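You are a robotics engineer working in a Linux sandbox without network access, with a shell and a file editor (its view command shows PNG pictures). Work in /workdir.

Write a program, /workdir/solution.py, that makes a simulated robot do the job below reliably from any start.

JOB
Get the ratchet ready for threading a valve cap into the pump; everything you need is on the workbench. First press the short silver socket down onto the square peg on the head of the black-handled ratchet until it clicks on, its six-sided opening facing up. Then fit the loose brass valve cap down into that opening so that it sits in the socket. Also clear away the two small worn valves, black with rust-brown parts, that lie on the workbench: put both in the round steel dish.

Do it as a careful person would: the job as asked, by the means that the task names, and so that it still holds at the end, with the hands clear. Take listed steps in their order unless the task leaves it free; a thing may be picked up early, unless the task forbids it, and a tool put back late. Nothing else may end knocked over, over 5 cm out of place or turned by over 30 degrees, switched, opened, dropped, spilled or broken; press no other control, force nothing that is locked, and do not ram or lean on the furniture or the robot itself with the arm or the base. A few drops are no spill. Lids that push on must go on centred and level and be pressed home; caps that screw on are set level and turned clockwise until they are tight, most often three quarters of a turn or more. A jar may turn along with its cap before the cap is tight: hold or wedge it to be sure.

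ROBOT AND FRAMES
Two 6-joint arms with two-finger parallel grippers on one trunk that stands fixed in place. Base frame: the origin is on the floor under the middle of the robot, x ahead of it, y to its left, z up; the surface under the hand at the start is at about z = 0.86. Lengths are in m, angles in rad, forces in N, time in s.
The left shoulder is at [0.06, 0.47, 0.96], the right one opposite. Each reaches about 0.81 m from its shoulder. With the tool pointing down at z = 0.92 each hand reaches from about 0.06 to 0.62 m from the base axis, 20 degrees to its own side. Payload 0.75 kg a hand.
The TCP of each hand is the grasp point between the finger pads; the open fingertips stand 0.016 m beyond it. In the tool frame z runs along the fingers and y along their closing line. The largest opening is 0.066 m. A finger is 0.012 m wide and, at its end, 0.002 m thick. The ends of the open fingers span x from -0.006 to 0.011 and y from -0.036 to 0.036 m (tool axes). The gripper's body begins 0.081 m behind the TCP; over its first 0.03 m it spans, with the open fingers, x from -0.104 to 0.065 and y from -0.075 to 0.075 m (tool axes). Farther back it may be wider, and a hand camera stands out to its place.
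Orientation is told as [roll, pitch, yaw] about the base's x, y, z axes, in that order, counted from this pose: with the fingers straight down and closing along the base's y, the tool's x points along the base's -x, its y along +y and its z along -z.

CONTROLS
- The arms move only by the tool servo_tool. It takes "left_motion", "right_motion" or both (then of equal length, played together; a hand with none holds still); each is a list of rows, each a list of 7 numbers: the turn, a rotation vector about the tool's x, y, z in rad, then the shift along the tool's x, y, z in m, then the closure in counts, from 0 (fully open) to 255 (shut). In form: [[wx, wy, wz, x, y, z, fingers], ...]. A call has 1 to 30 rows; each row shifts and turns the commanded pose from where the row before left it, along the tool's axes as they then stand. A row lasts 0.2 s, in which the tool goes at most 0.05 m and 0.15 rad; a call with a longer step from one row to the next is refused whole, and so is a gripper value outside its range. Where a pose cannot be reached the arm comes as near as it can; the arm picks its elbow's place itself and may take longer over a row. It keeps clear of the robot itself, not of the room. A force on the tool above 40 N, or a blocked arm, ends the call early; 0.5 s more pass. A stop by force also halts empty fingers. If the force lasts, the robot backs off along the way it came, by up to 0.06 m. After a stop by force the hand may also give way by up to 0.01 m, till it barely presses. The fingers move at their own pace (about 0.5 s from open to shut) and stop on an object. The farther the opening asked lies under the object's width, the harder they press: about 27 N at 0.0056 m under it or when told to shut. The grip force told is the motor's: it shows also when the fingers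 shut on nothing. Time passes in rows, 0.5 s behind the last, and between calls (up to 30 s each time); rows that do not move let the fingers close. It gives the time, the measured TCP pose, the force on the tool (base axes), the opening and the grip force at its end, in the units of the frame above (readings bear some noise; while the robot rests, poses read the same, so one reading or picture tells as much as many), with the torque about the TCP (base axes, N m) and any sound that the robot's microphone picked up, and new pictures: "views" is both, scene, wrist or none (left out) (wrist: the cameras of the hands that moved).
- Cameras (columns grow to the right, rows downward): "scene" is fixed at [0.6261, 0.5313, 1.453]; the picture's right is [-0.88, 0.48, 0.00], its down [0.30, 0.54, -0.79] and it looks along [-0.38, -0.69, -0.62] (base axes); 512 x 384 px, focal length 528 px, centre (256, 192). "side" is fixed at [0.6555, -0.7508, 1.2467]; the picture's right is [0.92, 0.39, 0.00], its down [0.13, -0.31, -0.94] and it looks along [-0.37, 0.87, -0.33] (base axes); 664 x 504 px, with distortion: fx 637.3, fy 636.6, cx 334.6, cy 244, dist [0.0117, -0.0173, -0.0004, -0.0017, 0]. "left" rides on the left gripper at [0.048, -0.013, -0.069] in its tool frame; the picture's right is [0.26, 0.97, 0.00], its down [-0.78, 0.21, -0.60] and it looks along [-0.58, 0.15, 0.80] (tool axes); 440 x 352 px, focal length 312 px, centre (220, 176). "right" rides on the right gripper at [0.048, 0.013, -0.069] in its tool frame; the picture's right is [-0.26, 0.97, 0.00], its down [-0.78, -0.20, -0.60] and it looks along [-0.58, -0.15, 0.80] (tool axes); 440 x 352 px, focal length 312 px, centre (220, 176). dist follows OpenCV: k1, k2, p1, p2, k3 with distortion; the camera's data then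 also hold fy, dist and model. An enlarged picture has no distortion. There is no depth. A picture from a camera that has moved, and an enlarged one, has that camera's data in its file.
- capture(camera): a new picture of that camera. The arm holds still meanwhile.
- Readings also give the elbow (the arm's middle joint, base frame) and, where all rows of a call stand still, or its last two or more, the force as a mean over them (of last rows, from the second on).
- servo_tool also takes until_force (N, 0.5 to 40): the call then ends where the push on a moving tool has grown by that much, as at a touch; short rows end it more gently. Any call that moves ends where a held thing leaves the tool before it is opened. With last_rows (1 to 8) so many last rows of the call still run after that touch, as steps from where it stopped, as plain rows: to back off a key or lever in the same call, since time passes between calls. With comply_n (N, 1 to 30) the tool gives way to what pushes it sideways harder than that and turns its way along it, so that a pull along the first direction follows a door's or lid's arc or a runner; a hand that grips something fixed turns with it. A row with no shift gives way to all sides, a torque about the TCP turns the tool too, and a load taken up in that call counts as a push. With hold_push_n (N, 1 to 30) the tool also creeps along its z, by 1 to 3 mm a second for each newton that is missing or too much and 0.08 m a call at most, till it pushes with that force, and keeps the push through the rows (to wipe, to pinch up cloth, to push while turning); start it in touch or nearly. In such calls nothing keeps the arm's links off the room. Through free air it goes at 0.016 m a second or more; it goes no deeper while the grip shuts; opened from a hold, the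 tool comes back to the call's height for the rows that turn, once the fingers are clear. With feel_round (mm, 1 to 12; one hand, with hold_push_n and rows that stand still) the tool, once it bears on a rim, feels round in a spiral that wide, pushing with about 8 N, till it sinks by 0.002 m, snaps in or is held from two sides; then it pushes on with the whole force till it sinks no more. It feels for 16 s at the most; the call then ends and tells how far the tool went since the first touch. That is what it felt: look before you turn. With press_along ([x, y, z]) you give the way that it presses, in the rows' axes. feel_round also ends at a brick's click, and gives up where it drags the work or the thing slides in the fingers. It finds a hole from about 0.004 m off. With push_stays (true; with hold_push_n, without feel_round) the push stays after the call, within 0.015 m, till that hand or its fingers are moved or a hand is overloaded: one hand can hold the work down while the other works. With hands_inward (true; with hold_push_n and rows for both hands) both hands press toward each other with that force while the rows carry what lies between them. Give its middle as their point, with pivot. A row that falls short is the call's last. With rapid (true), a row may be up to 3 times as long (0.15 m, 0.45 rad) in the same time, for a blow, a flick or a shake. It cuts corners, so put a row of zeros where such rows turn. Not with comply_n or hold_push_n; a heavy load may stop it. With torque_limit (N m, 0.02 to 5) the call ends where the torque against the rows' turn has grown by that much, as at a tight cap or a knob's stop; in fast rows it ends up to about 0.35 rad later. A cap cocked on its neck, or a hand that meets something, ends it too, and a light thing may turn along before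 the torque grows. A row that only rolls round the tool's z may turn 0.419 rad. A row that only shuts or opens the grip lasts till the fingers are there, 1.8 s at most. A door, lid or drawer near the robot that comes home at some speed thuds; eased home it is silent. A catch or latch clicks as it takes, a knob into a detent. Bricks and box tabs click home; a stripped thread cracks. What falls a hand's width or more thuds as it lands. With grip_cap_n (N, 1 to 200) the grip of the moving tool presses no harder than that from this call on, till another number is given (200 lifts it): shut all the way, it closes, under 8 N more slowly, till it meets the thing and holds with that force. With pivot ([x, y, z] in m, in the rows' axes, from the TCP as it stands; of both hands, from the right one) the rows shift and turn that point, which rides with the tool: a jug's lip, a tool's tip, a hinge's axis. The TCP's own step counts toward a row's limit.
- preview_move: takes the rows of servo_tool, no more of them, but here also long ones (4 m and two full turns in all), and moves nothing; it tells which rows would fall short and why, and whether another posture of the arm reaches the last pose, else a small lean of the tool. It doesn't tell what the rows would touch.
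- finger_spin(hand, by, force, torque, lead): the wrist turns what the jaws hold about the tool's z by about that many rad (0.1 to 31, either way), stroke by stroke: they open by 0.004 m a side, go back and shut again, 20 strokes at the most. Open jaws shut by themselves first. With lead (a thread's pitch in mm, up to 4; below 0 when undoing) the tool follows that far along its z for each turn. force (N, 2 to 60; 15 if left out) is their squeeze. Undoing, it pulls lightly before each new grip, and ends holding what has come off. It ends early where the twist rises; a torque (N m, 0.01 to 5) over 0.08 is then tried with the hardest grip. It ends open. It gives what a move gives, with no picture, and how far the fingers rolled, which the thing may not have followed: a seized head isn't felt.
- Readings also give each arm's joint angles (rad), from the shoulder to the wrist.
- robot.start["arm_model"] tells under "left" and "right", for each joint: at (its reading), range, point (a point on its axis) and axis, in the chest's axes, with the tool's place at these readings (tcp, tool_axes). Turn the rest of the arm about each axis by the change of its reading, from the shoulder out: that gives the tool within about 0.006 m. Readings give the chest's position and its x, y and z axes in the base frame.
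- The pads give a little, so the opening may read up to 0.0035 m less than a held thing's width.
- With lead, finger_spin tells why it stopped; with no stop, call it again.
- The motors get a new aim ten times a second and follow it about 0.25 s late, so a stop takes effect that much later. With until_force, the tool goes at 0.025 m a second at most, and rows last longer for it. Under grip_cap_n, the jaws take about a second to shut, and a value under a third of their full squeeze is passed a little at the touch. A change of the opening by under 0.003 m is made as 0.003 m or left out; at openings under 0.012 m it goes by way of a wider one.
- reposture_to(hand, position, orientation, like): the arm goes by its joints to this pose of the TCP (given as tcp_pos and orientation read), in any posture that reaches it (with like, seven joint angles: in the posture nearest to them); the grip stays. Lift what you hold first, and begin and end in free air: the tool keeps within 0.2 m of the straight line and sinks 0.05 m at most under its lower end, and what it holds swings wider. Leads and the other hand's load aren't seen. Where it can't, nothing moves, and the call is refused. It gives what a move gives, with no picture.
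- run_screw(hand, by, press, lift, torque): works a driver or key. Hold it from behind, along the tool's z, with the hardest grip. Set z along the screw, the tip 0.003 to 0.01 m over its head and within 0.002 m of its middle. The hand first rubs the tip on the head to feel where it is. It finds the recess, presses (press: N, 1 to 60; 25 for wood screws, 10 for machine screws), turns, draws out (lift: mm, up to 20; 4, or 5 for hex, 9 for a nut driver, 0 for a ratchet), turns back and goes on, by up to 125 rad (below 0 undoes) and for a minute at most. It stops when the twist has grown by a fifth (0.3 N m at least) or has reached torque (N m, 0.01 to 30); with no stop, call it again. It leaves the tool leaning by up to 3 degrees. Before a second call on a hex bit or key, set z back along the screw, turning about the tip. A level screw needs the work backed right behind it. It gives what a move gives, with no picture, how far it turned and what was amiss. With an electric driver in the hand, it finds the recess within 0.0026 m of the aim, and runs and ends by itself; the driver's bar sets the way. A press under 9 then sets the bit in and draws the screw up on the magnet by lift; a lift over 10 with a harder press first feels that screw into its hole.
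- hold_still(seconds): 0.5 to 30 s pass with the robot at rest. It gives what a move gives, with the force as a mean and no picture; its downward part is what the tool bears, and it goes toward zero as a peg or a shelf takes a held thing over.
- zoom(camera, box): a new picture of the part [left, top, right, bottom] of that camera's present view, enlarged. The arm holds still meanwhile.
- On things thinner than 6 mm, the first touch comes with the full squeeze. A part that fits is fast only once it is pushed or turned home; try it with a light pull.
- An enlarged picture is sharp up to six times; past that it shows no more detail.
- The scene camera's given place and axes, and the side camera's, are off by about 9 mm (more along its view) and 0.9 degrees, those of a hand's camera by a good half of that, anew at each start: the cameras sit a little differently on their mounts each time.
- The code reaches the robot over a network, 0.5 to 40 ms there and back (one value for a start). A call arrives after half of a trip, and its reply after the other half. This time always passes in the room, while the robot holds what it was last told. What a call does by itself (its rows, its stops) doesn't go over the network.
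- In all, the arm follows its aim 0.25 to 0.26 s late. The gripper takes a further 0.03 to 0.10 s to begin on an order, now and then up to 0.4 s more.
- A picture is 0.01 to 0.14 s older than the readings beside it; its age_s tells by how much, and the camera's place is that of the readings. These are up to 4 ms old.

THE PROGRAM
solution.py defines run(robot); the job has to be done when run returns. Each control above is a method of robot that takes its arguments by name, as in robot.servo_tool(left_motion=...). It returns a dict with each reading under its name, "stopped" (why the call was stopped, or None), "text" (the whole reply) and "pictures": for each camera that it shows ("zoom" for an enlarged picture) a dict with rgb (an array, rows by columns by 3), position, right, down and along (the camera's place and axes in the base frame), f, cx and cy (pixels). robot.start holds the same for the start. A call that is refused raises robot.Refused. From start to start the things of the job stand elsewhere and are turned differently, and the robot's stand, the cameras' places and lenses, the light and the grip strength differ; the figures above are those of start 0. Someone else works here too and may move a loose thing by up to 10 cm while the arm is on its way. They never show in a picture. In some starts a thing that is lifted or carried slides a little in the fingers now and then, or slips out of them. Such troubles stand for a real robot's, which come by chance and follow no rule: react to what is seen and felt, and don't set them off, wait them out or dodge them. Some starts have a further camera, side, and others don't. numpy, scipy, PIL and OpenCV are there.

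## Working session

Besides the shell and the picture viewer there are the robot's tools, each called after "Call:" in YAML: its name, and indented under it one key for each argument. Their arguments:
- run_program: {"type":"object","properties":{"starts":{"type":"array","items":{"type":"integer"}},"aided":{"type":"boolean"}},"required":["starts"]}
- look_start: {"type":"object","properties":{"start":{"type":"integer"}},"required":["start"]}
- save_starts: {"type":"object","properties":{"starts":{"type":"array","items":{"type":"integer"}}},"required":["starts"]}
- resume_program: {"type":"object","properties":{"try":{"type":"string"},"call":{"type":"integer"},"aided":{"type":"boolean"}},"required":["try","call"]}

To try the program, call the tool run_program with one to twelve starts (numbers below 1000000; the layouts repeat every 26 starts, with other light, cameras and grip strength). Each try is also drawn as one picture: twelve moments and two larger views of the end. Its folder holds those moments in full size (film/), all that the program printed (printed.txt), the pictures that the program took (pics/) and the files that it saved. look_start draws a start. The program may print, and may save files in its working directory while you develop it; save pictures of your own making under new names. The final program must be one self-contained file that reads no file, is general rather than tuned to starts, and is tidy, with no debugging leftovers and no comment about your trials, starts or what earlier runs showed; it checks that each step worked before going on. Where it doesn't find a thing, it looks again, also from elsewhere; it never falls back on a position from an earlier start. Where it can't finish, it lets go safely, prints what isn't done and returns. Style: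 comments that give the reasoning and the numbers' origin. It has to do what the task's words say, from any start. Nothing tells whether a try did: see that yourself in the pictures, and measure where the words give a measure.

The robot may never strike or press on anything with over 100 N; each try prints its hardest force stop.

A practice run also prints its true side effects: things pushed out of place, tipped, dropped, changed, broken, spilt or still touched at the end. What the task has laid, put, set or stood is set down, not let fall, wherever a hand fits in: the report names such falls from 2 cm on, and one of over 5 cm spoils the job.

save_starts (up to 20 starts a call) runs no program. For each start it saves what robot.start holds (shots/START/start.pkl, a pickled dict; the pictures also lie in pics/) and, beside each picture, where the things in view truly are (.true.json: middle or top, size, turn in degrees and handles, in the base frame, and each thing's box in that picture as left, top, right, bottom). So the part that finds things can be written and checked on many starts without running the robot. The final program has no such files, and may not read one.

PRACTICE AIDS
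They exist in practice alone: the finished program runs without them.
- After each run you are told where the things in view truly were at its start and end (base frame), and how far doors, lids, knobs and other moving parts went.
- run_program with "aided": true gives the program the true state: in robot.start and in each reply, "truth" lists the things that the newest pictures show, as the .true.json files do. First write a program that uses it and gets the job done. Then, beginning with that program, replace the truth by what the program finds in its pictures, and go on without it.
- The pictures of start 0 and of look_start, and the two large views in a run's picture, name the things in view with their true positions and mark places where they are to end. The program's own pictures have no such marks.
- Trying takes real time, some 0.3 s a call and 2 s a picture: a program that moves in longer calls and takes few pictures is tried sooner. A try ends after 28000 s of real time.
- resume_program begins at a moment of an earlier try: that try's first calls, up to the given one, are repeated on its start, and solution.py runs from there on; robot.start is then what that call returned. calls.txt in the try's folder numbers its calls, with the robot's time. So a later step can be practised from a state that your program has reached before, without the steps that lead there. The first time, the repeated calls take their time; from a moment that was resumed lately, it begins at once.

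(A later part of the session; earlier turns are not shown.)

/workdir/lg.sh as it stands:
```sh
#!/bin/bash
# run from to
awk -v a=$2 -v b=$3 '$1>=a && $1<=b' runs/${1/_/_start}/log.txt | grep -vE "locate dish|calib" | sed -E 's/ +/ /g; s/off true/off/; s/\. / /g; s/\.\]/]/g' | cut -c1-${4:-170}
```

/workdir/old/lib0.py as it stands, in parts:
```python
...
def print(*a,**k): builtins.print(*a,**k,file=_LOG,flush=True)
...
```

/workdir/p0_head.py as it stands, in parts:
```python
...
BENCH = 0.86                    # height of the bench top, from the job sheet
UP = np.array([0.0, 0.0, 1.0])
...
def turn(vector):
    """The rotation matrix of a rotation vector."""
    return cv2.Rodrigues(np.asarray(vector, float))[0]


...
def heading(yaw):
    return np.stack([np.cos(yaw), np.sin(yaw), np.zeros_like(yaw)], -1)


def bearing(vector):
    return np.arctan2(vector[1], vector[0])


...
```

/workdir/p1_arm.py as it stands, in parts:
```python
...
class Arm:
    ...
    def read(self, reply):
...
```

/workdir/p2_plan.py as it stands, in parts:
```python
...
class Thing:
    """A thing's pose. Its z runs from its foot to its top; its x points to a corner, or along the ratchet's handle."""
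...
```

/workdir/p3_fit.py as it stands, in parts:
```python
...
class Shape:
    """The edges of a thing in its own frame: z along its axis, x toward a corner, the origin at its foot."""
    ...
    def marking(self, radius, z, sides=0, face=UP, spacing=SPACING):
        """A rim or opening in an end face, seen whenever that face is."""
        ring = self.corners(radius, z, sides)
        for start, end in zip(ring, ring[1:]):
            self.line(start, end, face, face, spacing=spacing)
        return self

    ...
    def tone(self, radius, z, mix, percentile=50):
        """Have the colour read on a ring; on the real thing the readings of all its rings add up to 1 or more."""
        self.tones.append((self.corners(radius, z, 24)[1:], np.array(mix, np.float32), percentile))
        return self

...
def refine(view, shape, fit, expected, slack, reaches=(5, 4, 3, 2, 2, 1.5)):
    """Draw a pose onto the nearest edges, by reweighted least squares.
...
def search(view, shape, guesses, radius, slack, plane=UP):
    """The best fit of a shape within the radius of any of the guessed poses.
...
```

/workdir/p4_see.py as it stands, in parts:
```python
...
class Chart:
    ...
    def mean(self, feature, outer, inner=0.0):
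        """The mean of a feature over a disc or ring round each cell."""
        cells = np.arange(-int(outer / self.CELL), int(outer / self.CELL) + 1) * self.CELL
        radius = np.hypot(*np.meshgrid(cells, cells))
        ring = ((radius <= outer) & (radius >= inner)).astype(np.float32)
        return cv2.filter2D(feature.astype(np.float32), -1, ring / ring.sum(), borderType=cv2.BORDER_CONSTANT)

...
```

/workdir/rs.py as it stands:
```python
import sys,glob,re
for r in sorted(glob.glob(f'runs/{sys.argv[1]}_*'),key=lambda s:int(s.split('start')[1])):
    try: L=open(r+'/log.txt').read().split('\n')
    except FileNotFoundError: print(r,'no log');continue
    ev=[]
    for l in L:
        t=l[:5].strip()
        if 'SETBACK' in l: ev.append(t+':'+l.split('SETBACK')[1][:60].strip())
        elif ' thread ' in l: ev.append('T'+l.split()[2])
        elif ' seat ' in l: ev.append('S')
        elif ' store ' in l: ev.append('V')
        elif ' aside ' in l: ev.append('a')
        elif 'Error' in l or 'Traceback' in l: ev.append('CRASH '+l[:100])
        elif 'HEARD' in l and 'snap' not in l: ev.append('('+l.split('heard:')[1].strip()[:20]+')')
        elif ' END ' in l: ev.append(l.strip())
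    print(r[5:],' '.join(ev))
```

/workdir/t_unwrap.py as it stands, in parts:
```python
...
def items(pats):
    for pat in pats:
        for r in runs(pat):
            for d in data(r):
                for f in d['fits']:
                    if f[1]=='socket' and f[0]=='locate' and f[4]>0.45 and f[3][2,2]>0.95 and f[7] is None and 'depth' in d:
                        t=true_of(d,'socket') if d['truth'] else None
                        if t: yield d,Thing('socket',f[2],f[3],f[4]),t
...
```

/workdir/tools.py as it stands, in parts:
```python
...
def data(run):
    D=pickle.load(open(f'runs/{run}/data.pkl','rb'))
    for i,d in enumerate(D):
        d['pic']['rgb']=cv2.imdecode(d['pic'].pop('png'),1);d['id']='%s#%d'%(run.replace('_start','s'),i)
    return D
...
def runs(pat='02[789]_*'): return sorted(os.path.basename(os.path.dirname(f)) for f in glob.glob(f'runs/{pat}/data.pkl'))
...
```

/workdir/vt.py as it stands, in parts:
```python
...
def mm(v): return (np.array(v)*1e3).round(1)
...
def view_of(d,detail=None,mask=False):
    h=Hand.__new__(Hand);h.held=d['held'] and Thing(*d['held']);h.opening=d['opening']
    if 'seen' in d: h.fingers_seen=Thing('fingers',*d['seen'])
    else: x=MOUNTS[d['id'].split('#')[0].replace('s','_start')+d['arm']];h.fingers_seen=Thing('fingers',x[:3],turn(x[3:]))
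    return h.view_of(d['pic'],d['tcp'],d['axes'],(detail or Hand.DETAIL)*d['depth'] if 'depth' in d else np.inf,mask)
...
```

```bash
cd /workdir; python3 rs.py 048; ./lg.sh 048_29 90 330 190
```

```text
048_start29 T0 117:the cap is not where it was 165:stopped in row 16 (right hand): the force on the tool passe 213:stopped in row 15 (right hand): the force on the tool passe 262:stopped in row 15 (right hand): the force on the tool passe 311:stopped in row 16 (right hand): the force on the tool passe 352:stopped in row 13 (left hand): the force on the tool passed 385:stopped in row 9 (right hand): the force on the tool passed V V 475 END cpu 29
048_start30 60:the socket is not where it was T0 S V a V 369 END cpu 24
048_start36 T0 S 118:stopped in row 3 (left hand): the held thing left the tool; a S V a V 369 END cpu 26
048_start42 53:the socket is not where it was T0 T1 T2 T3 S S V 419:the fingers did not close on the valve 489:no loose valve is to be seen 562:no loose valve is to be seen a V 688 END cpu 42
048_start43 T0 S a 227:the valve is not where it was V a V 417 END cpu 24
048_start45 43:the socket is not where it was a T0 S V 303:the fingers did not close on the valve 356:the fingers did not close on the valve a V 467 END cpu 33
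048_start47 53:the socket is not where it was a T0 S V a V 398 END cpu 26
048_start51 T0 T0 S V V 377 END cpu 20
 92 inspect [313.5 -5.5 875 ] [right yaw 60 lean 17 cost 0.0]
 102 #29 locate peg(325,52,1 t0 y-26 s0.30) d [11.4 57.1 0.6] | off [13 62 1] tilt None
 102 #30 locate peg(329,59,-7 t0 y18 s0.21) d [ 4.2 7.8 -7.7] | off [17 70 -7] tilt None
 102 #31 locate socket(314,-9,24 t2 y-0 s0.66) d [ 0.7 -3.3 2 ] | off [2 1 2] tilt 0
 102 #32 locate socket(314,-9,24 t1 y1 s0.65) d [-0.1 -0.2 -0.1] | off [2 1 2] tilt 0
 102 #32 locate socket(314,-9,24 t1 y1 s0.62) d [ 0 0 -0.2] | off [3 1 2] tilt 0
 102 inspect [485.7 -30.1 860 ] [right yaw 30 lean 17 cost 0.1]
 106 notice cap(481,-25,0 t0 y0 s0.99)
 106 #34 identify cap(473,-29,2 t1 y1 s0.69) d [-8.1 -4.2 1.7] | off [3 0 1] tilt 0
 106 #35 locate cap(473,-29,2 t1 y1 s0.69) d [ 0 -0 -0] | off [ 3 -0 1] tilt 0
 106 fetch cap(473,-29,2 t1 y1 s0.69) direct [left yaw -59 lean 43 cost 4.0] best [left yaw -59 lean 43 cost 4.0]
 117 #36 locate cap(438,-22,-5 t1 y2 s0.00) d [-34.9 6.7 -6.6] | off [-70 -56 -2] tilt 78
 117 SETBACK the cap is not where it was
 145 survey ratchet(315,-3,0 t0 y87 s0.28) dish(399,-205,1 t1 y1 s0.87) valve(371,72,0 t0 y0 s1.00) valve(418,2,0 t0 y0 s1.00) valve(381,43,0 t0 y0 s1.00) valve(424,-29,0 t0 y0 s1.00) cap(52
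 145 inspect [315.3 -3.2 875 ] [right yaw 60 lean 17 cost 0.0]
 149 #43 locate peg(322,45,6 t0 y21 s0.23) d [ 6.7 48.3 6 ] | off [10 55 6] tilt None
 149 #44 locate peg(322,45,7 t0 y-1 s0.23) d [-0.5 -0.3 0.7] | off [10 55 7] tilt None
 149 #45 locate socket(314,-9,24 t1 y2 s0.65) d [-1.1 -5.4 1.9] | off [2 1 2] tilt 0
 149 #46 locate socket(314,-9,24 t1 y3 s0.63) d [-0.1 -0.2 -0 ] | off [2 1 2] tilt 0
 149 #46 locate socket(314,-9,24 t1 y1 s0.61) d [ 0 0 -0.1] | off [2 1 2] tilt 0
 149 inspect [526.3 24.6 860 ] [left yaw -15 lean 17 cost 7.7]
 156 notice cap(511,42,0 t0 y0 s0.94)
 156 #48 identify cap(505,29,10 t77 y124 s0.60) d [ -5.3 -12.9 9.7] | off [4 5 3] tilt 78
 156 #49 locate cap(505,29,10 t76 y122 s0.63) d [-0.3 0.2 -0 ] | off [4 5 3] tilt 78
 156 fetch cap(505,29,10 t76 y122 s0.63) direct None best [right yaw 55 lean 48 cost 20.3]
 165 SETBACK stopped in row 16 (right hand): the force on the tool passed its limit at 40 N (the readings are from after the stop); the commanded pose is now the measured one
 193 survey ratchet(320,-4,0 t0 y90 s0.78) dish(402,-209,-0 t1 y-0 s0.87) valve(419,0,0 t0 y0 s1.00) valve(417,-2,0 t0 y0 s1.00) valve(378,45,0 t0 y0 s1.00) valve(419,-27,0 t0 y0 s1.00) valv
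 193 inspect [319.5 -3.5 875 ] [right yaw 60 lean 17 cost 0.0]
 198 #56 locate peg(316,-3,-7 t0 y45 s0.12) d [-3.4 0.2 -6.5] | off [ 4 7 -6] tilt None
 198 #57 locate socket(315,-9,24 t1 y2 s0.65) d [-4.8 -5 2.3] | off [3 1 2] tilt 0
 198 #58 locate socket(315,-9,24 t1 y3 s0.64) d [-0.1 -0.2 -0 ] | off [3 1 2] tilt 0
 198 #58 locate socket(315,-9,24 t1 y1 s0.60) d [ 0 0.1 -0.1] | off [3 1 2] tilt 0
 198 inspect [524 28.1 860 ] [left yaw -60 lean 17 cost 2.1]
 205 notice cap(511,40,0 t0 y0 s0.87)
 205 #60 identify cap(502,28,6 t77 y125 s0.58) d [ -9.2 -11.3 5.8] | off [ 1 4 -1] tilt 78
 205 #61 locate cap(503,27,4 t76 y123 s0.66) d [ 0.3 -0.9 -1.4] | off [ 2 3 -3] tilt 78
 205 fetch cap(503,27,4 t76 y123 s0.66) direct None best [right yaw 54 lean 43 cost 22.1]
 213 SETBACK stopped in row 15 (right hand): the force on the tool passed its limit at 44 N (the readings are from after the stop); the commanded pose is now the measured one
 241 survey ratchet(318,-14,0 t0 y90 s0.38) dish(400,-202,2 t1 y0 s0.87) valve(371,72,0 t0 y0 s1.00) valve(417,2,0 t0 y0 s1.00) valve(384,47,0 t0 y0 s1.00) valve(427,-27,0 t0 y0 s1.00) cap(5
 241 inspect [318.1 -14.3 875 ] [right yaw 60 lean 17 cost 0.0]
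 246 #68 locate peg(314,-10,0 t0 y45 s0.17) d [-3.7 4.7 0.3] | off [3 0 0] tilt None
 246 #69 locate peg(315,-10,0 t1 y18 s0.26) d [ 0.9 -0.2 -0.3] | off [4 0 0] tilt None
 246 #70 locate socket(315,-9,25 t1 y2 s0.65) d [-3.2 5.3 2.9] | off [3 1 3] tilt 0
 246 #71 locate socket(315,-9,25 t1 y3 s0.61) d [ 0 0.1 -0.3] | off [3 1 3] tilt 0
 246 #71 locate socket(315,-9,24 t1 y1 s0.58) d [ 0.1 0.1 -0.2] | off [3 1 2] tilt 0
 246 inspect [529.9 30.7 860 ] [left yaw -60 lean 17 cost 0.8]
 253 notice cap(509,42,0 t0 y0 s0.92) socket(474,45,0 t0 y0 s0.12)
 253 #73 identify cap(503,27,5 t77 y125 s0.63) d [ -6.8 -14.4 4.8] | off [ 2 3 -2] tilt 78
 253 #74 locate cap(503,27,4 t76 y123 s0.66) d [ 0 -0.1 -0.5] | off [ 2 3 -3] tilt 78
 253 fetch cap(503,27,4 t76 y123 s0.66) direct None best [right yaw 54 lean 43 cost 21.8]
 262 SETBACK stopped in row 15 (right hand): the force on the tool passed its limit at 42 N (the readings are from after the stop); the commanded pose is now the measured one
 290 survey ratchet(320,5,0 t0 y90 s0.41) dish(397,-206,1 t1 y1 s0.87) valve(418,1,0 t0 y0 s1.00) valve(379,44,0 t0 y0 s1.00) valve(423,-30,0 t0 y0 s1.00) cap(524,24,0 t0 y0 s1.00) valve(415
 290 inspect [319.7 5.4 875 ] [left yaw -60 lean 17 cost 0.0]
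 295 #81 locate peg(309,6,8 t1 y41 s0.14) d [-10.7 0.3 8.5] | off [-3 15 8] tilt None
 295 #82 locate socket(315,-5,21 t2 y-0 s0.60) d [ -4.3 -10.8 -1.1] | off [ 3 4 -1] tilt 0
 295 #83 locate socket(316,-5,21 t2 y-0 s0.61) d [ 0.1 -0 -0.2] | off [ 3 4 -1] tilt 0
 295 #83 locate socket(316,-5,21 t2 y6 s0.62) d [0 0 0] | off [ 3 4 -1] tilt 0
 295 inspect [524.4 24.4 860 ] [left yaw 0 lean 17 cost 10.6]
 301 notice cap(513,43,0 t0 y0 s0.97)
 301 #85 identify cap(506,30,10 t76 y126 s0.63) d [ -7 -13.2 10.4] | off [4 6 3] tilt 78
 301 #86 locate cap(505,30,11 t75 y122 s0.67) d [-0.8 -0.1 0.5] | off [4 6 4] tilt 78
 301 fetch cap(505,30,11 t75 y122 s0.67) direct None best [right yaw 56 lean 48 cost 20.6]
 311 SETBACK stopped in row 16 (right hand): the force on the tool passed its limit at 40 N (the readings are from after the stop); the commanded pose is now the measured one
```

View /workdir/runs/048_start29/film.png

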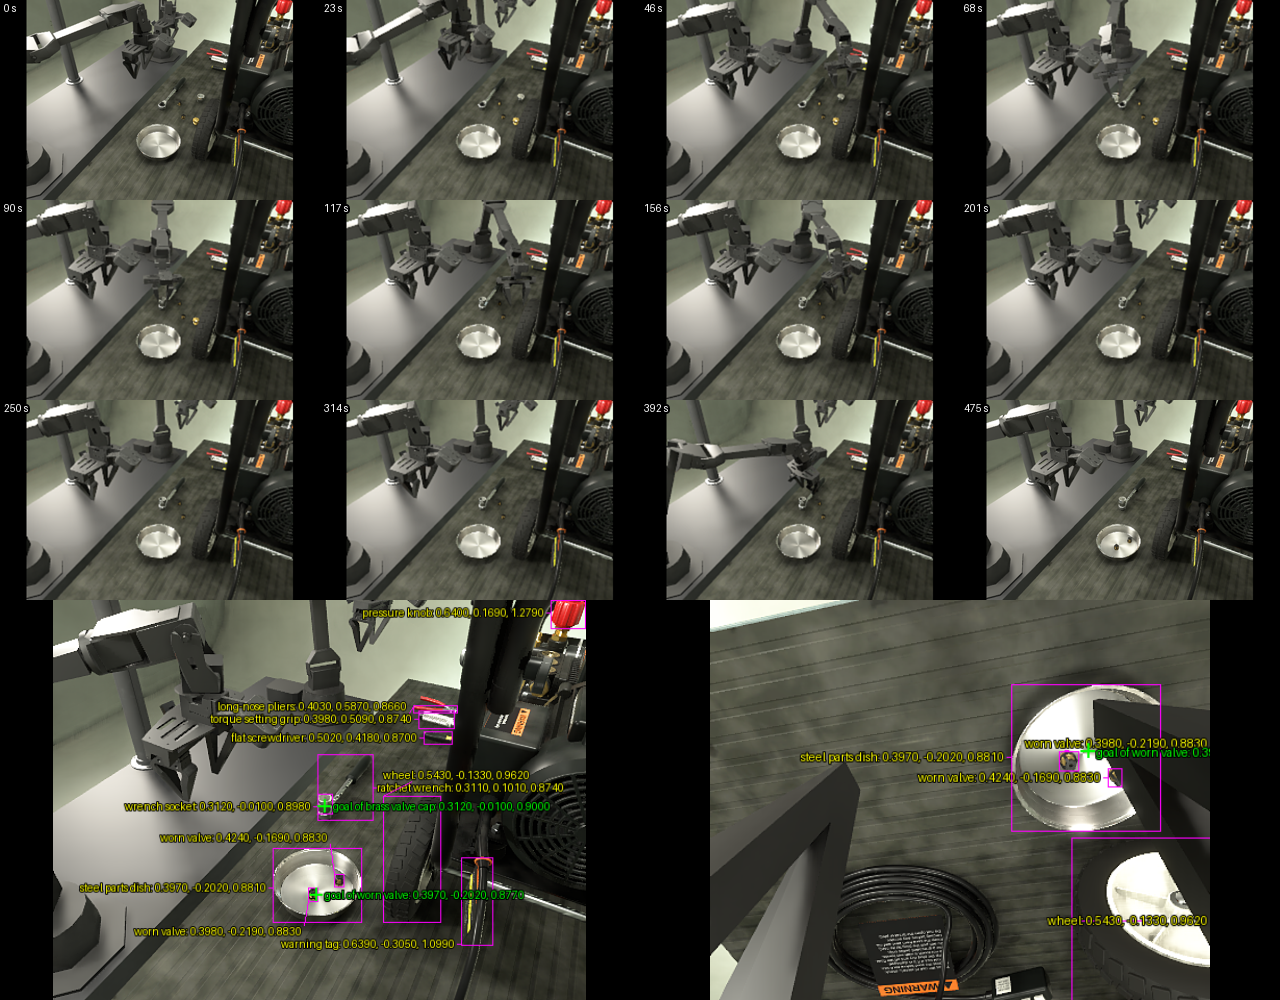

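```bash
cd /workdir; awk '{print substr($0,1,230)}' runs/048_start29/calls.txt | sed -n '1,3p'; grep -n "" runs/048_start29/calls.txt | awk '{print substr($0,1,200)}' | sed -n '108,150p'; ls runs/048_start29 runs/048_start29/film; cat sv.py | head -40
```

```text
1 1.9 s servo_tool
2 5.7 s servo_tool
3 6.7 s hold_still
108:108 115.8 s servo_tool
109:109 116.8 s hold_still
110:110 116.8 s zoom
111:111 117.8 s servo_tool
112:112 121.5 s servo_tool
113:113 123.3 s servo_tool
114:114 124.3 s hold_still
115:115 124.3 s capture
116:116 127.8 s servo_tool
117:117 128.9 s hold_still
118:118 128.9 s capture
119:119 130.8 s servo_tool
120:120 131.8 s hold_still
121:121 131.8 s capture
122:122 133.1 s servo_tool
123:123 136.1 s servo_tool
124:124 137.1 s hold_still
125:125 137.1 s capture
126:126 140.6 s servo_tool
127:127 141.6 s hold_still
128:128 141.7 s capture
129:129 143.6 s servo_tool
130:130 144.6 s hold_still
131:131 144.6 s capture
132:132 148.2 s servo_tool
133:133 149.2 s hold_still
134:134 149.2 s zoom
135:135 149.6 s zoom
136:136 149.6 s zoom
137:137 149.8 s zoom
138:138 152.4 s servo_tool
139:139 155.1 s servo_tool
140:140 156.1 s hold_still
141:141 156.1 s capture
142:142 156.2 s zoom
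143:143 156.8 s zoom
144:144 159.8 s servo_tool
145:145 160.7 s servo_tool
146:146 164.8 s servo_tool
147:147 168.2 s servo_tool
148:148 169.1 s servo_tool
149:149 172.0 s servo_tool
150:150 173.1 s hold_still
runs/048_start29:
calls.txt
data.pkl
film
film.png
log.txt
pics
printed.txt
solution.py

runs/048_start29/film:
00_0s.png
01_23s.png
02_46s.png
03_68s.png
04_90s.png
05_117s.png
06_156s.png
07_201s.png
08_250s.png
09_314s.png
10_392s.png
11_475s.png
import sys
exec(open('vt.py').read())
def shape_of(f): return {'head':CAP_HEAD,'out':MOUNTED_OUTSIDE,'on':MOUNTED,'close':DISH_CLOSE}.get(f[7]) or SHAPES[f[1]]
def pic(d,size=330,full=False,only=None,gain=1.2):
    v=view_of(d,1e9);fits=[f for f in d['fits'] if not only or f[1] in only]
    px=[shape_of(f).outline(v,f[3],f[2])[1] for f in fits]
    if full or not px or 'depth' in d: b=np.array([0,-44,440,396.])
    else: P=np.vstack(px);c=(P.min(0)+P.max(0))/2;h=np.ptp(P,axis=0).max()/2*1.3;b=np.r_[c-h,c+h]
    s=size/(b[2]-b[0]);raw=draw(v,[],b,s,gain);im=raw.copy()
    for k,p in enumerate(px):
        for q in p: cv2.circle(im,tuple(np.round((q-b[:2])*s*8).astype(int).clip(-99999,99999).tolist()),7,[(255,0,0),(0,255,255),(0,255,0)][k%3],-1,cv2.LINE_AA,3)
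    return im,d['id']+' '+' '.join('%s%.2f'%(f[1],f[4]) for f in fits)
if __name__=='__main__':
    out=[];run=None
    for a in sys.argv[1:]:
        if '_' in a: D=data(a.replace('_','_start') if 'start' not in a else a)
        else: out.append(pic(D[int(a.rstrip('f'))],full=a.endswith('f')))
    montage([o[0] for o in out],'m.png',min(4,len(out)),(330,330),[o[1] for o in out])
```

```bash
cd /workdir; for s in 30 42 45 47; do echo == $s; ./lg.sh 048_$s 25 62 190 | grep -E "fetch|SETBACK|locate socket|identify" | tail -5; done
```

```text
== 30
 53 #13 locate socket(470,289,-1 t1 y34 s0.56) d [-0.7 -9.3 -1.5] | off [-2 -2 -1] tilt 0
 53 #14 locate socket(470,290,-1 t1 y33 s0.66) d [-0.1 0.5 0.3] | off [-2 -1 -1] tilt 0
 53 fetch socket(470,290,-1 t1 y33 s0.66) direct [left yaw -30 lean 15 cost 0.3] best [left yaw -30 lean 15 cost 0.3]
 60 #15 locate socket(490,261,-7 t1 y31 s0.06) d [ 19.6 -28.7 -5.6] | off [68 9 -7] tilt 0
 60 SETBACK the socket is not where it was
== 42
 42 #11 locate socket(444,53,0 t3 y63 s0.59) d [-1.7 13.6 3.3] | off [1 9 0] tilt 0
 42 #12 locate socket(444,52,1 t3 y63 s0.63) d [ 0 -0.5 0.2] | off [1 9 0] tilt 0
 42 fetch socket(444,52,1 t3 y63 s0.63) direct [left yaw -75 lean 15 cost 0.3] best [left yaw -75 lean 15 cost 0.3]
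 53 #13 locate socket(419,51,0 t3 y65 s0.02) d [-25.3 -1.4 -0.5] | off [ -3 -56 0] tilt 0
 53 SETBACK the socket is not where it was
== 45
 37 #9 identify socket(470,210,0 t0 y47 s0.56) d [-4.4 3 0.3] | off [ 4 -0 0] tilt 0
 37 #10 locate socket(470,210,0 t0 y47 s0.66) d [ 0.1 -0 -0.1] | off [ 4 -0 0] tilt 0
 43 #11 locate socket(486,236,0 t0 y48 s0.07) d [15.8 26.4 0 ] | off [-63 7 0] tilt 0
 43 SETBACK the socket is not where it was
== 47
 44 #11 locate socket(497,195,-4 t2 y-3 s0.47) d [-3.2 -4 -3.4] | off [ 4 4 -4] tilt 0
 44 #12 locate socket(497,195,-4 t2 y-3 s0.62) d [-0.1 -0.1 -0.7] | off [ 4 3 -4] tilt 0
 44 fetch socket(497,195,-4 t2 y-3 s0.62) direct [left yaw 60 lean 22 cost 3.9] best [left yaw 60 lean 22 cost 3.9]
 53 #13 locate socket(509,218,-12 t2 y-2 s0.13) d [12.7 22.9 -7.3] | off [-11 -50 -12] tilt 0
 53 SETBACK the socket is not where it was
```

```bash
cd /workdir; cat vt.py; python3 sv.py 048_29 0f 1f 2f 3f 4f 5f 36f 48f
```

```text
from tools import *
def log(*a): print(*a)
def mm(v): return (np.array(v)*1e3).round(1)
_show=show
def show(*a): pass
exec(''.join(open(f).read() for f in ('p0_head.py','p1_arm.py','p2_plan.py','p3_fit.py','p4_see.py')))
np.set_printoptions(legacy='1.25',suppress=True,linewidth=200,precision=2)
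def draw(view,items,box=None,scale=2,gain=1.0):
    im=np.clip(view.rgb*gain,0,255).astype(np.uint8)
    if box is None: box=(0,0,im.shape[1],im.shape[0])
    M=np.float32([[scale,0,-scale*box[0]],[0,scale,-scale*box[1]]])
    im=cv2.warpAffine(im,M,(int(scale*(box[2]-box[0])),int(scale*(box[3]-box[1]))),flags=cv2.INTER_CUBIC)
    for k,fit in enumerate(items):
        _,px,_=SHAPES[fit.kind].outline(view,fit.axes,fit.foot)
        for p in px: cv2.circle(im,tuple(np.round((p-box[:2])*scale*8).astype(int).clip(-99999,99999).tolist()),8,[(255,0,0),(0,255,255),(0,255,0)][k%3],-1,cv2.LINE_AA,3)
    return im
def crop(view,items,size=220,m=1.25,gain=1.3):
    f=items[0];_,px,_=SHAPES[f.kind].outline(view,f.axes,f.foot);c=(px.min(0)+px.max(0))/2;h=np.ptp(px,axis=0).max()/2*m
    b=np.r_[c-h,c+h];return draw(view,items,b,size/(b[2]-b[0]),gain)
MOUNTS=pickle.load(open('mounts.pkl','rb'))
def view_of(d,detail=None,mask=False):
    h=Hand.__new__(Hand);h.held=d['held'] and Thing(*d['held']);h.opening=d['opening']
    if 'seen' in d: h.fingers_seen=Thing('fingers',*d['seen'])
    else: x=MOUNTS[d['id'].split('#')[0].replace('s','_start')+d['arm']];h.fingers_seen=Thing('fingers',x[:3],turn(x[3:]))
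    return h.view_of(d['pic'],d['tcp'],d['axes'],(detail or Hand.DETAIL)*d['depth'] if 'depth' in d else np.inf,mask)
NM={'socket':'wrench socket','cap':'brass valve cap','valve':'worn valve','dish':'steel parts dish','peg':'ratchet wrench drive','ratchet':'ratchet wrench drive'}
def true_of(d,kind,near=None):
    l=[t for t in d['truth'] if t['name']==NM[kind]]
    if not l: return None
    return min(l,key=lambda t:span(t['centre'],d['tcp'] if near is None else near))
```

View /workdir/m.png

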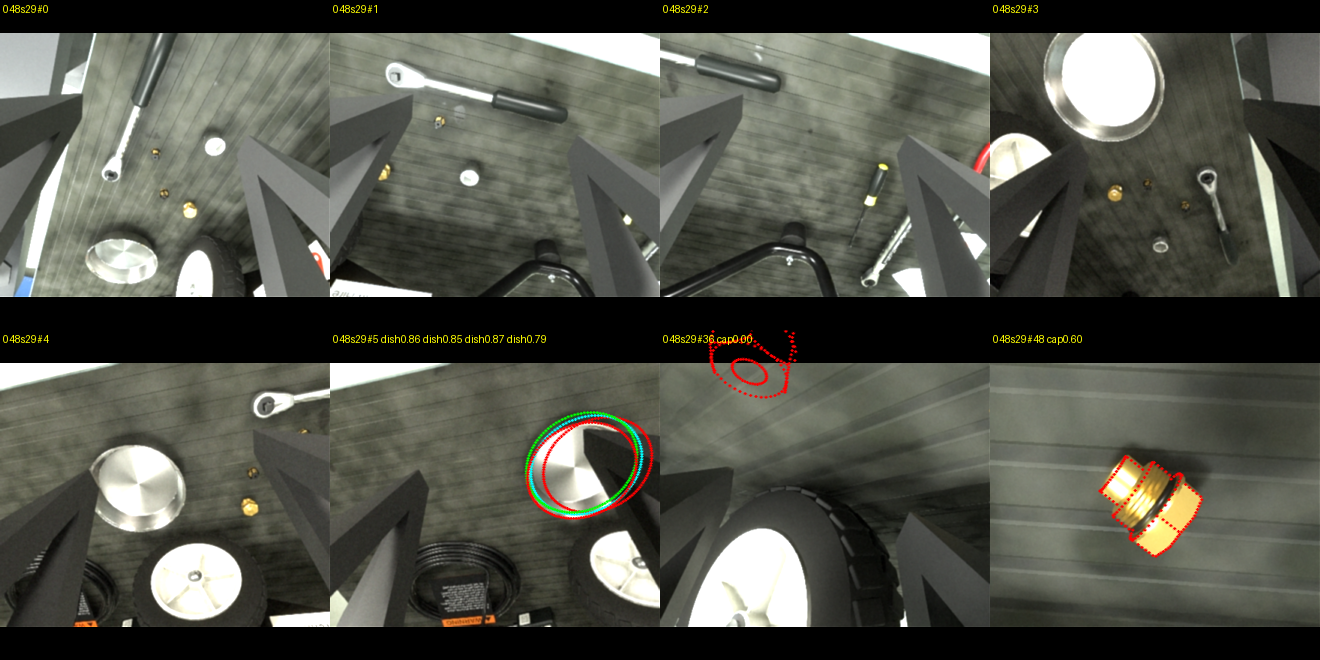

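```bash
cd /workdir; cat tools.py | head -40; cat > t_wheel.py <<'E'
exec(open('vt.py').read())
D=data('048_start29')
for t in D[4]['truth']+D[1]['truth']:
    if t['name'] in('wheel','pressure washer') or 'cord' in t['name']: print({k:v for k,v in t.items() if k!='box'})
# measure hub
AX=turn([0,-np.pi/2,0])
for r in ('048_start29','048_start30','048_start36','048_start42','048_start47'):
    D=data(r);d=D[4];v=view_of(d);t=[t for t in d['truth'] if t['name']=='wheel'][0];c=np.array(t['centre'])
    best=[]
    for R in np.arange(0.055,0.075,0.002):
        sh=Shape().marking(R,0,spacing=0.004)
        f=search(v,sh,[Thing('wheel',c-[0.018,0,0],AX)],0.03,[0.02,0.02,0.001,0.02,0.02,0.02])
        best.append((f.score,R,f.foot-c))
    s,R,o=max(best,key=lambda b:b[0]);print(r,round(s,2),R,mm(o),[round(b[0],2) for b in best])
E
python3 t_wheel.py
```

```text
import json,glob,pickle,numpy as np
def truth(s):
    out={}
    for f in sorted(glob.glob(f'shots/{s}/pics/*.true.json')):
        for t in json.load(open(f))['things']:
            out[(t['name'],tuple(t['centre']))]=t
    return list(out.values())
def start(s): return pickle.load(open(f'shots/{s}/start.pkl','rb'))
from PIL import Image, ImageDraw
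def montage(files,out,cols=4,size=(440,352),labels=None):
    rows=(len(files)+cols-1)//cols
    W=Image.new('RGB',(size[0]*cols,size[1]*rows))
    for i,f in enumerate(files):
        im=(Image.open(f) if isinstance(f,str) else Image.fromarray(f)).convert('RGB').resize(size,Image.LANCZOS)
        ImageDraw.Draw(im).text((3,3),labels[i] if labels else (f.split('/')[-1] if isinstance(f,str) else str(i)),fill=(255,255,0))
        W.paste(im,(size[0]*(i%cols),size[1]*(i//cols)))
    W.save(out)
import cv2
def loadpic(f):
    j=json.load(open(f.replace('.png','.json')));j={k:(np.array(v) if isinstance(v,list) else v) for k,v in j.items()}
    j['rgb']=np.array(Image.open(f).convert('RGB'));return j
def pr(p,X):
    d=np.asarray(X)-p['position'];z=d@p['along']
    return np.stack([p['cx']+p['f']*(d@p['right'])/z,p['cy']+p['f']*(d@p['down'])/z],-1)
def topview(p,c,half,n=500):
    g=np.linspace(half,-half,n);X=np.stack(np.broadcast_arrays(c[0]+g[:,None],c[1]+g[None,:],c[2]),-1)
    uv=pr(p,X).astype(np.float32)-0.5
    return cv2.remap(p['rgb'],uv[...,0],uv[...,1],cv2.INTER_LINEAR)
def data(run):
    D=pickle.load(open(f'runs/{run}/data.pkl','rb'))
    for i,d in enumerate(D):
        d['pic']['rgb']=cv2.imdecode(d['pic'].pop('png'),1);d['id']='%s#%d'%(run.replace('_start','s'),i)
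    return D
def show(D,out='m.png',cols=4,size=(440,352)): montage([d['pic']['rgb'] for d in D],out,cols,size,[d['id']+' '+d['tag'] for d in D])
import os
def runs(pat='02[789]_*'): return sorted(os.path.basename(os.path.dirname(f)) for f in glob.glob(f'runs/{pat}/data.pkl'))
def alldata(pat='02[789]_*'): return [d for r in runs(pat) for d in data(r)]
{'name': 'wheel', 'centre': [0.543, -0.134, 0.962], 'moves': 'turns', 'axis': [1.0, 0.0, 0.0], 'pivot': [0.543, -0.134, 0.962], 'now': -0.0, 'shut_open': [0.0, 360.0]}
{'name': 'wheel', 'centre': [0.543, -0.134, 0.962], 'moves': 'turns', 'axis': [1.0, 0.0, 0.0], 'pivot': [0.543, -0.134, 0.962], 'now': -0.0, 'shut_open': [0.0, 360.0]}
048_start29 0.71 0.069 [-23.2 -16.6  -0.4] [0.36, 0.35, 0.41, 0.46, 0.61, 0.6, 0.62, 0.71, 0.61, 0.54]
048_start30 0.81 0.069 [ -5.4 -20.7  -0.1] [0.43, 0.43, 0.46, 0.51, 0.56, 0.54, 0.59, 0.81, 0.62, 0.51]
048_start36 0.68 0.07300000000000001 [11.2  2.9 -0.1] [0.37, 0.38, 0.4, 0.4, 0.42, 0.47, 0.52, 0.61, 0.66, 0.68]
048_start42 0.85 0.069 [-6.7  9.5  0.8] [0.33, 0.44, 0.33, 0.47, 0.49, 0.7, 0.73, 0.85, 0.82, 0.54]
048_start47 0.34 0.055 [ 7.1 30.4 -0. ] [0.34, 0.32, 0.27, 0.28, 0.29, 0.29, 0.31, 0.27, 0.31, 0.29]
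```

```bash
cd /workdir; cat > t_wheel.py <<'E'
exec(open('vt.py').read())
import time
AX=turn([0,-np.pi/2,0])
sh=Shape(0.6).marking(0.069,0,spacing=0.004).tone(0.06,0,(0,0,0.8)).tone(0.08,0,(0,0,-0.8))
E=[]
for r in runs('04[268]_*'):
    D=data(r);c=np.array([t for d in D[:6] for t in d['truth'] if t['name']=='wheel'][0]['centre']);o=[];t0=time.time();good=[]
    for d in D[:6]:
        v=view_of(d)
        g=[Thing('wheel',np.array([0.56,y,BENCH+0.102]),AX) for y in np.arange(-0.3,0.31,0.15)]
        f=search(v,sh,g,0.08,[0.02,0.02,0.003,0.02,0.02,0.02])
        o.append('%.2f(%3.0f %3.0f)'%(f.score,*mm(f.foot-c)[:2]) if f.score>0.25 else ' '*13)
        if f.score>0.45: good.append(f.foot-c)
    print(r[-7:],*o,'%.1f'%(time.time()-t0));E.append(np.mean(good,0) if good else np.full(3,np.nan))
E=np.array(E);print(mm(np.nanmean(E,0)),mm(np.nanstd(E,0)))
E
python3 t_wheel.py
```

```text
start12                                                         0.79( 11   6)               0.5
start14                                                         0.70(-37   5) 0.69(-27   9) 0.4
start18 0.80(-30   8)                             0.65(-44  12) 0.62(-32  18)               0.4
start20                                                         0.77(  8 -27)               0.4
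start22 0.74(-16   3)                             0.75(-34  52) 0.77(-24  42)               0.4
_start9                                                         0.67(-11  18)               0.4
start10                                                         0.80(  9   9)               0.4
start14                                                         0.69(-37   5) 0.77(-26   9) 0.4
_start2 0.67(-59  20)                                           0.88( -8  -1)               0.4
start21                                                         0.56( 12  49)               0.4
start23 0.64( -8 -30)                                           0.82(-21  -5)               0.4
start24                                                         0.57(-51 -14)               0.4
start25 0.76( -4  -6)                                           0.58(-41 -23)               0.4
start28 0.64(-59  22)                                           0.89( -8  -3)               0.4
start29 0.73(-19  21)                                           0.85(-20 -16) 0.34(-13 -16) 0.4
start30 0.37(-29  15)                                           0.93( -5 -21)               0.4
start36                                                         0.72( -0   5)               0.4
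start42 0.52(-33  10)                                           0.89( -9  10)               0.4
start43 0.82(-25  29)                             0.86(-23  17) 0.88(-14  15)               0.4
start45 0.36(-13   8)                                           0.88(-12 -13) 0.27( -4 -13) 0.3
start47                                                         0.54( 14  47)               0.4
start51 0.69( -4  -6)                                           0.58(-38 -18)               0.3
[-15.3   5.8  -0.3] [17.7 19.7  1.6]
```

```bash
cd /workdir; cat > t_wheel.py <<'E'
exec(open('vt.py').read())
import time
AX=turn([0,-np.pi/2,0])
sh=Shape(0.6).marking(0.069,0,spacing=0.004).tone(0.06,0,(0,0,0.8)).tone(0.08,0,(0,0,-0.8))
E=[]
for r in runs('04[268]_*'):
    D=data(r);c=np.array([t for d in D[:6] for t in d['truth'] if t['name']=='wheel'][0]['centre']);o=[];t0=time.time();good=[]
    for d in D[:6]:
        v=view_of(d)
        g=[Thing('wheel',np.array([0.56,y,BENCH+0.102+z]),AX) for y in np.arange(-0.3,0.31,0.15) for z in (-0.02,0,0.02)]
        f=search(v,sh,g,0.08,[0.03,0.03,0.03,0.1,0.1,0.1])
        if f.score>0.25:
            f=refine(v,sh,f,f,[0.03,0.03,0.03,0.1,0.1,0.1])
            ray=f.foot-v.eye;dz=BENCH+0.102-v.eye[2];p=v.eye+np.sqrt(max(0,ray@ray-dz**2))*heading(bearing(ray))+dz*UP
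            # also by the axis
            R=turn(np.cross(f.axis,[-1,0,0]));p2=v.eye+R@ray
        o.append('%.2f(%3.0f %3.0f|%3.0f %3.0f)'%(f.score,*mm(p-c)[:2],*mm(p2-c)[:2]) if f.score>0.25 else '-')
        if f.score>0.45: good.append((f.score,np.r_[p-c,p2-c]))
    print(r[-7:],*o,'%.1f'%(time.time()-t0));E.append(max(good,key=lambda g:g[0])[1] if good else np.full(6,np.nan))
E=np.array(E);print(mm(np.nanmean(E,0)),mm(np.nanstd(E,0)))
E
python3 t_wheel.py
```

```text
start12 - - - - 0.92(-10   4|-15   0) - 0.9
start14 - - - - 0.94(-13   2|-13   5) 0.72(  2  14| -7  -3) 0.9
start18 0.89(-16 -10| -5  -5) - - 0.76(-31  23|-13   4) 0.92(-17  20|-10  -2) - 0.9
start20 - - - - 0.94(-10 -21|-11  -7) - 0.9
start22 0.77(-10  -5| -9  -0) - - 0.79(-33  51|-27  38) 0.92(-25  42|-15  18) - 0.9
_start9 - - - - 0.91( -8  17| -8 -12) - 0.9
start10 - - - - 0.93(-14   7|-20   7) - 0.9
start14 - - - - 0.94(-13   2|-13   5) 0.82(-13  11| -7  11) 0.9
_start2 0.76(-38 -15| -7  14) - - - 0.91( -8  -1|-10 -15) - 0.9
start21 - - - 0.51(-25  40|-18  21) 0.67( -1  46|-34  16) - 0.8
start23 0.67(-18 -17|-10 -18) - - - 0.92(-16  -4|-14  14) - 0.9
start24 - - - - 0.90(-15 -14| -8   2) - 0.9
start25 0.79( -3  -8|-12  -5) - - - 0.92(-12 -18|-10  -7) - 0.9
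start28 0.74(-39 -13|-10  15) - - - 0.91( -8  -3| -9 -18) - 0.9
start29 0.76( -5   1| -6   7) - - - 0.91(-15 -17|-13   2) 0.65( 44   1| 40  -1) 0.9
start30 0.40(  5 -25|  1  -6) - - - 0.93( -6 -21|-11 -17) - 0.8
start36 - - - - 0.91(-15   5|-20   6) - 0.9
start42 0.60(-27  -2|-19  14) - - - 0.90(-12  10|-15   6) - 0.8
start43 0.90( -7   8|-10  15) - - 0.90(-27  11|-16  -2) 0.90(-15  14|-13   3) - 0.9
start45 0.38(  4 -14|  2  -9) - - - 0.91(-13 -12|-11   4) 0.41( 10 -10|  2   9) 0.8
start47 0.59( 26   5| -7   1) - - - 0.76( -6  43|-33  13) - 0.8
start51 0.70(  0 -12| -6  -7) - - - 0.92(-12 -14| -9  -7) - 0.8
[-11.6   3.7   0.  -14.3   1.3  -4.9] [ 4.9 19.6  0.   6.9 10.5 13.5]
```

```bash
cd /workdir; ./lg.sh 048_45 285 410 150 | grep -vE "survey|notice|locate peg|stored|move"; echo; ./lg.sh 048_42 400 630 150 | grep -vE "survey|locate peg|stored|move"
```

```text
 287 #90 identify valve(474,-131,7 t0 y-1 s0.66) d [-1.4 0.2 7.3] | off [ 1 -1 7] tilt 0
 287 #91 locate valve(474,-131,7 t0 y-1 s0.66) d [-0 -0.1 -0.1] | off [ 1 -1 7] tilt 0
 287 fetch valve(474,-131,7 t0 y-1 s0.66) direct [right yaw 0 lean 30 cost 7.5] best [right yaw 0 lean 38 cost 5.1]
 295 #92 locate valve(469,-124,7 t2 y-0 s0.69) d [-4.2 7.1 0.1] | off [-4 6 7] tilt 0
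 295 #93 locate valve(469,-123,8 t2 y-0 s0.70) d [-0.3 0.1 0.4] | off [-4 6 8] tilt 0
 299 #94 locate valve(465,-123,7 t2 y-1 s0.62) d [-4.1 0.6 -1.1] | off [-8 7 7] tilt 0
 302 opening 0.0021
 303 SETBACK the fingers did not close on the valve
 333 inspect [ 352.8 -266.9 862.3] [right yaw 30 lean 3 cost 0.2]
 337 inspect [ 481.3 -115.4 860 ] [right yaw -30 lean 17 cost 1.9]
 341 #103 identify valve(472,-124,9 t0 y-1 s0.68) d [-1.2 2 8.6] | off [-3 4 9] tilt 0
 341 #104 locate valve(472,-124,9 t1 y-1 s0.66) d [-0.1 0.3 0.2] | off [-3 4 9] tilt 0
 341 fetch valve(472,-124,9 t1 y-1 s0.66) direct [right yaw 0 lean 30 cost 6.8] best [right yaw 0 lean 38 cost 5.1]
 348 #105 locate valve(471,-122,8 t2 y-0 s0.72) d [-1 2.2 -0.7] | off [-4 6 8] tilt 0
 348 #106 locate valve(471,-122,8 t2 y-0 s0.71) d [-0.3 0.1 0.2] | off [-4 6 8] tilt 0
 352 #107 locate valve(467,-121,7 t2 y-1 s0.61) d [-3.9 0.5 -1.1] | off [-8 6 7] tilt 0
 354 opening 0.0021
 356 SETBACK the fingers did not close on the valve
 387 inspect [ 346.8 -264.1 862.1] [right yaw 30 lean 3 cost 0.2]
 390 inspect [ 482.8 -111.1 860 ] [right yaw 60 lean 17 cost 1.6]
 394 #116 identify valve(478,-128,7 t0 y1 s0.66) d [ 0.6 -0.6 7.1] | off [ 2 -1 7] tilt 0
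 394 #117 locate valve(478,-128,7 t0 y1 s0.66) d [-0 -0.1 0.1] | off [ 2 -1 7] tilt 0
 394 fetch valve(478,-128,7 t0 y1 s0.66) direct [right yaw 0 lean 38 cost 7.9] best [right yaw 0 lean 38 cost 5.3]
 403 #118 locate valve(472,-120,8 t2 y1 s0.72) d [-5.5 7.3 0.9] | off [-4 6 8] tilt 0
 403 #119 locate valve(472,-120,8 t2 y2 s0.72) d [-0.2 0.2 0.2] | off [-4 6 8] tilt 0
 408 #120 locate valve(468,-120,7 t2 y-0 s0.61) d [-4 0.5 -0.9] | off [-8 7 7] tilt 0
 410 opening 0.015

 407 #141 locate valve(367,24,-7 t6 y76 s0.62) d [ 3.6 10.3 -13.6] | off [ 4 17 -7] tilt 0
 407 #142 locate valve(365,21,-9 t7 y80 s0.69) d [-1.7 -2.1 -1.9] | off [ 3 15 -9] tilt 0
 409 #143 locate valve(356,15,-16 t7 y82 s0.63) d [-8.9 -6.9 -7.2] | off [ -6 8 -16] tilt 0
 409 #144 locate valve(355,13,-17 t6 y83 s0.67) d [-1.1 -1.6 -0.9] | off [ -8 6 -17] tilt 0
 414 #145 locate valve(356,12,-11 t6 y80 s0.61) d [ 0.3 -1.2 6 ] | off [ -7 5 -11] tilt 0
 418 opening 0.0
 419 SETBACK the fingers did not close on the valve
 446 inspect [ 435.2 -208.3 863.5] [right yaw 30 lean 3 cost 0.2]
 451 inspect [361.6 20.7 860 ] [left yaw -60 lean 17 cost 0.0]
 456 notice cap(335,-87,0 t0 y0 s0.41) valve(346,9,0 t0 y0 s1.00)
 456 inspect [334.2 -44.2 860 ] [left yaw -120 lean 17 cost 1.4]
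 462 notice cap(304,-37,0 t0 y0 s0.81)
 462 inspect [303.9 -36.6 860 ] [left yaw -45 lean 17 cost 0.2]
 469 notice valve(368,-15,0 t0 y0 s0.50) cap(374,-77,0 t0 y0 s0.46) cap(405,-95,0 t0 y0 s0.49)
 469 inspect [367.8 -15.2 860 ] [right yaw 75 lean 17 cost 0.2]
 476 notice cap(330,50,0 t0 y0 s0.49) valve(352,6,0 t0 y0 s1.00)
 476 inspect [404.5 -95.4 860 ] [right yaw 45 lean 17 cost 0.0]
 479 notice
 479 inspect [373.8 -77 860 ] [left yaw -75 lean 17 cost 0.2]
 489 notice cap(326,-59,0 t0 y0 s0.93) cap(397,-222,0 t0 y0 s0.26)
 489 SETBACK no loose valve is to be seen
 514 inspect [ 435.2 -211.9 864 ] [right yaw 30 lean 3 cost 0.2]
 518 inspect [354.9 33.1 860 ] [left yaw -135 lean 17 cost 2.3]
 526 notice cap(295,-36,0 t0 y0 s0.30) valve(362,28,0 t0 y0 s1.00)
 526 #167 identify valve(353,16,-9 t2 y18 s0.66) d [ -8.8 -11.9 -9.2] | off [ 1 14 -9] tilt 0
 526 #168 locate valve(353,16,-10 t2 y19 s0.67) d [-0.2 -0.5 -0.6] | off [ 1 13 -10] tilt 0
 526 inspect [357.1 1.9 860 ] [left yaw -30 lean 17 cost 0.3]
 534 notice valve(359,-5,0 t0 y0 s1.00) cap(357,-61,0 t0 y0 s0.46) cap(377,-85,0 t0 y0 s0.47)
 534 #170 identify valve(355,-4,8 t2 y13 s0.59) d [-4.1 1.2 8.1] | off [ 3 -7 8] tilt 0
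 534 #171 locate valve(354,-3,9 t3 y14 s0.64) d [-0.3 0.5 0.4] | off [ 2 -7 8] tilt 0
 534 inspect [330.2 -43.1 860 ] [right yaw 75 lean 17 cost 0.1]
 542 notice cap(345,78,0 t0 y0 s0.50) valve(351,9,0 t0 y0 s1.00)
 542 inspect [377.2 -85.3 860 ] [right yaw -195 lean -6 cost 4.8]
 546 notice cap(287,14,0 t0 y0 s0.46) valve(355,3,0 t0 y0 s0.50)
 546 inspect [287.2 14.3 860 ] [left yaw -60 lean 17 cost 0.0]
 556 notice valve(354,-10,0 t0 y0 s0.50) cap(351,-95,0 t0 y0 s0.46) cap(373,-121,0 t0 y0 s0.49)
 556 inspect [ 373.5 -121.4 860 ] [right yaw 45 lean 17 cost 0.0]
 562 notice
 562 SETBACK no loose valve is to be seen
 589 inspect [ 436.4 -207.3 865.1] [right yaw 30 lean 3 cost 0.2]
 593 inspect [358.6 19.8 860 ] [right yaw 90 lean 17 cost 0.4]
 598 notice cap(313,44,0 t0 y0 s0.95) valve(353,5,0 t0 y0 s1.00)
 598 #184 identify valve(353,4,7 t1 y21 s0.68) d [ 0.3 -0.2 6.6] | off [1 1 7] tilt 0
 598 #185 locate valve(353,4,7 t1 y20 s0.69) d [ 0.1 -0.5 0.7] | off [1 1 7] tilt 0
 598 fetch valve(353,4,7 t1 y20 s0.69) direct [right yaw -165 lean -10 cost 29.4] best [left yaw -135 lean 22 cost 20.4]
 612 #186 locate valve(356,10,-3 t2 y18 s0.61) d [ 3.3 5.8 -10 ] | off [ 4 7 -3] tilt 0
 612 #187 locate valve(353,6,-9 t1 y17 s0.67) d [-3.5 -3.9 -5.9] | off [ 1 3 -9] tilt 0
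 614 #188 locate valve(354,9,-4 t1 y18 s0.65) d [1.5 3.6 4.4] | off [ 2 6 -4] tilt 0
 614 #189 locate valve(354,9,-5 t2 y17 s0.67) d [-0.2 -0.3 -0.4] | off [ 2 6 -5] tilt 0
 618 #190 locate valve(350,6,-6 t2 y16 s0.63) d [-3.8 -3.2 -0.9] | off [-2 3 -6] tilt 0
 621 opening 0.0121
 622 aside [left yaw -60 lean 22 cost 1.6] valve(410,-20,0 t2 y91 s0.63)
```

```bash
cd /workdir; python3 sv.py 048_45 94 107 120 048_42 141 143 145 167 190; grep -c . runs/048_start45/calls.txt; ./lg.sh 048_42 335 407 150 | grep -vE "survey|locate peg|stored|move" | tail -22
```

```text
426
 344 #127 locate socket(323,-12,25 t2 y-0 s0.53) d [-0.5 -1 1.1] | off [ 1 11 3] tilt 0
 344 #128 cap_on cap(323,-12,41 t2 y-169 s0.60) d [-0.4 -0.3 16.2] | off [ 0 10 4] tilt 0
 344 cap depth 15.8 tilt 0
 344 inspect [ 435.4 -209.7 864.7] [right yaw 30 lean 3 cost 0.2]
 348 inspect [304.8 -45 860 ] [right yaw 60 lean 17 cost 0.0]
 352 notice valve(304,-74,0 t0 y0 s1.00) valve(366,16,0 t0 y0 s0.34) cap(382,77,0 t0 y0 s0.50)
 352 #131 identify valve(307,-70,2 t1 y18 s0.61) d [3.5 4.6 1.8] | off [ 3 12 2] tilt 0
 352 #132 locate valve(307,-70,3 t3 y18 s0.61) d [-0.7 -0.8 1.5] | off [ 2 11 3] tilt 0
 352 fetch valve(307,-70,3 t3 y18 s0.61) direct [right yaw 60 lean 5 cost 0.5] best [right yaw 60 lean 5 cost 0.5]
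 358 #133 locate valve(306,-73,2 t3 y13 s0.59) d [-0.1 -2.1 -1 ] | off [2 9 2] tilt 0
 358 #134 locate valve(306,-73,3 t3 y12 s0.58) d [ 0 -0.2 0.4] | off [2 9 3] tilt 0
 362 #135 locate valve(305,-73,2 t4 y11 s0.58) d [-1.7 0.2 -0.3] | off [0 9 2] tilt 0
 364 opening 0.0126
 366 store [right yaw 60 lean 4 cost 0.4] valve(423,-235,14 t4 y11 s0.58)
 380 inspect [ 435.5 -213.8 863.1] [right yaw 30 lean 3 cost 0.2]
 386 inspect [366.6 29.2 860 ] [right yaw 75 lean 6 cost 0.2]
 390 notice cap(324,1,0 t0 y0 s0.94) valve(362,13,0 t0 y0 s1.00)
 390 #139 identify valve(364,15,3 t2 y72 s0.71) d [2 2 2.5] | off [2 9 2] tilt 0
 390 #140 locate valve(363,13,7 t4 y72 s0.74) d [-0.9 -1.9 4.4] | off [1 7 7] tilt 0
 390 fetch valve(363,13,7 t4 y72 s0.74) direct [right yaw -225 lean 43 cost 25.2] best [left yaw -135 lean 43 cost 15.0]
 407 #141 locate valve(367,24,-7 t6 y76 s0.62) d [ 3.6 10.3 -13.6] | off [ 4 17 -7] tilt 0
 407 #142 locate valve(365,21,-9 t7 y80 s0.69) d [-1.7 -2.1 -1.9] | off [ 3 15 -9] tilt 0
```

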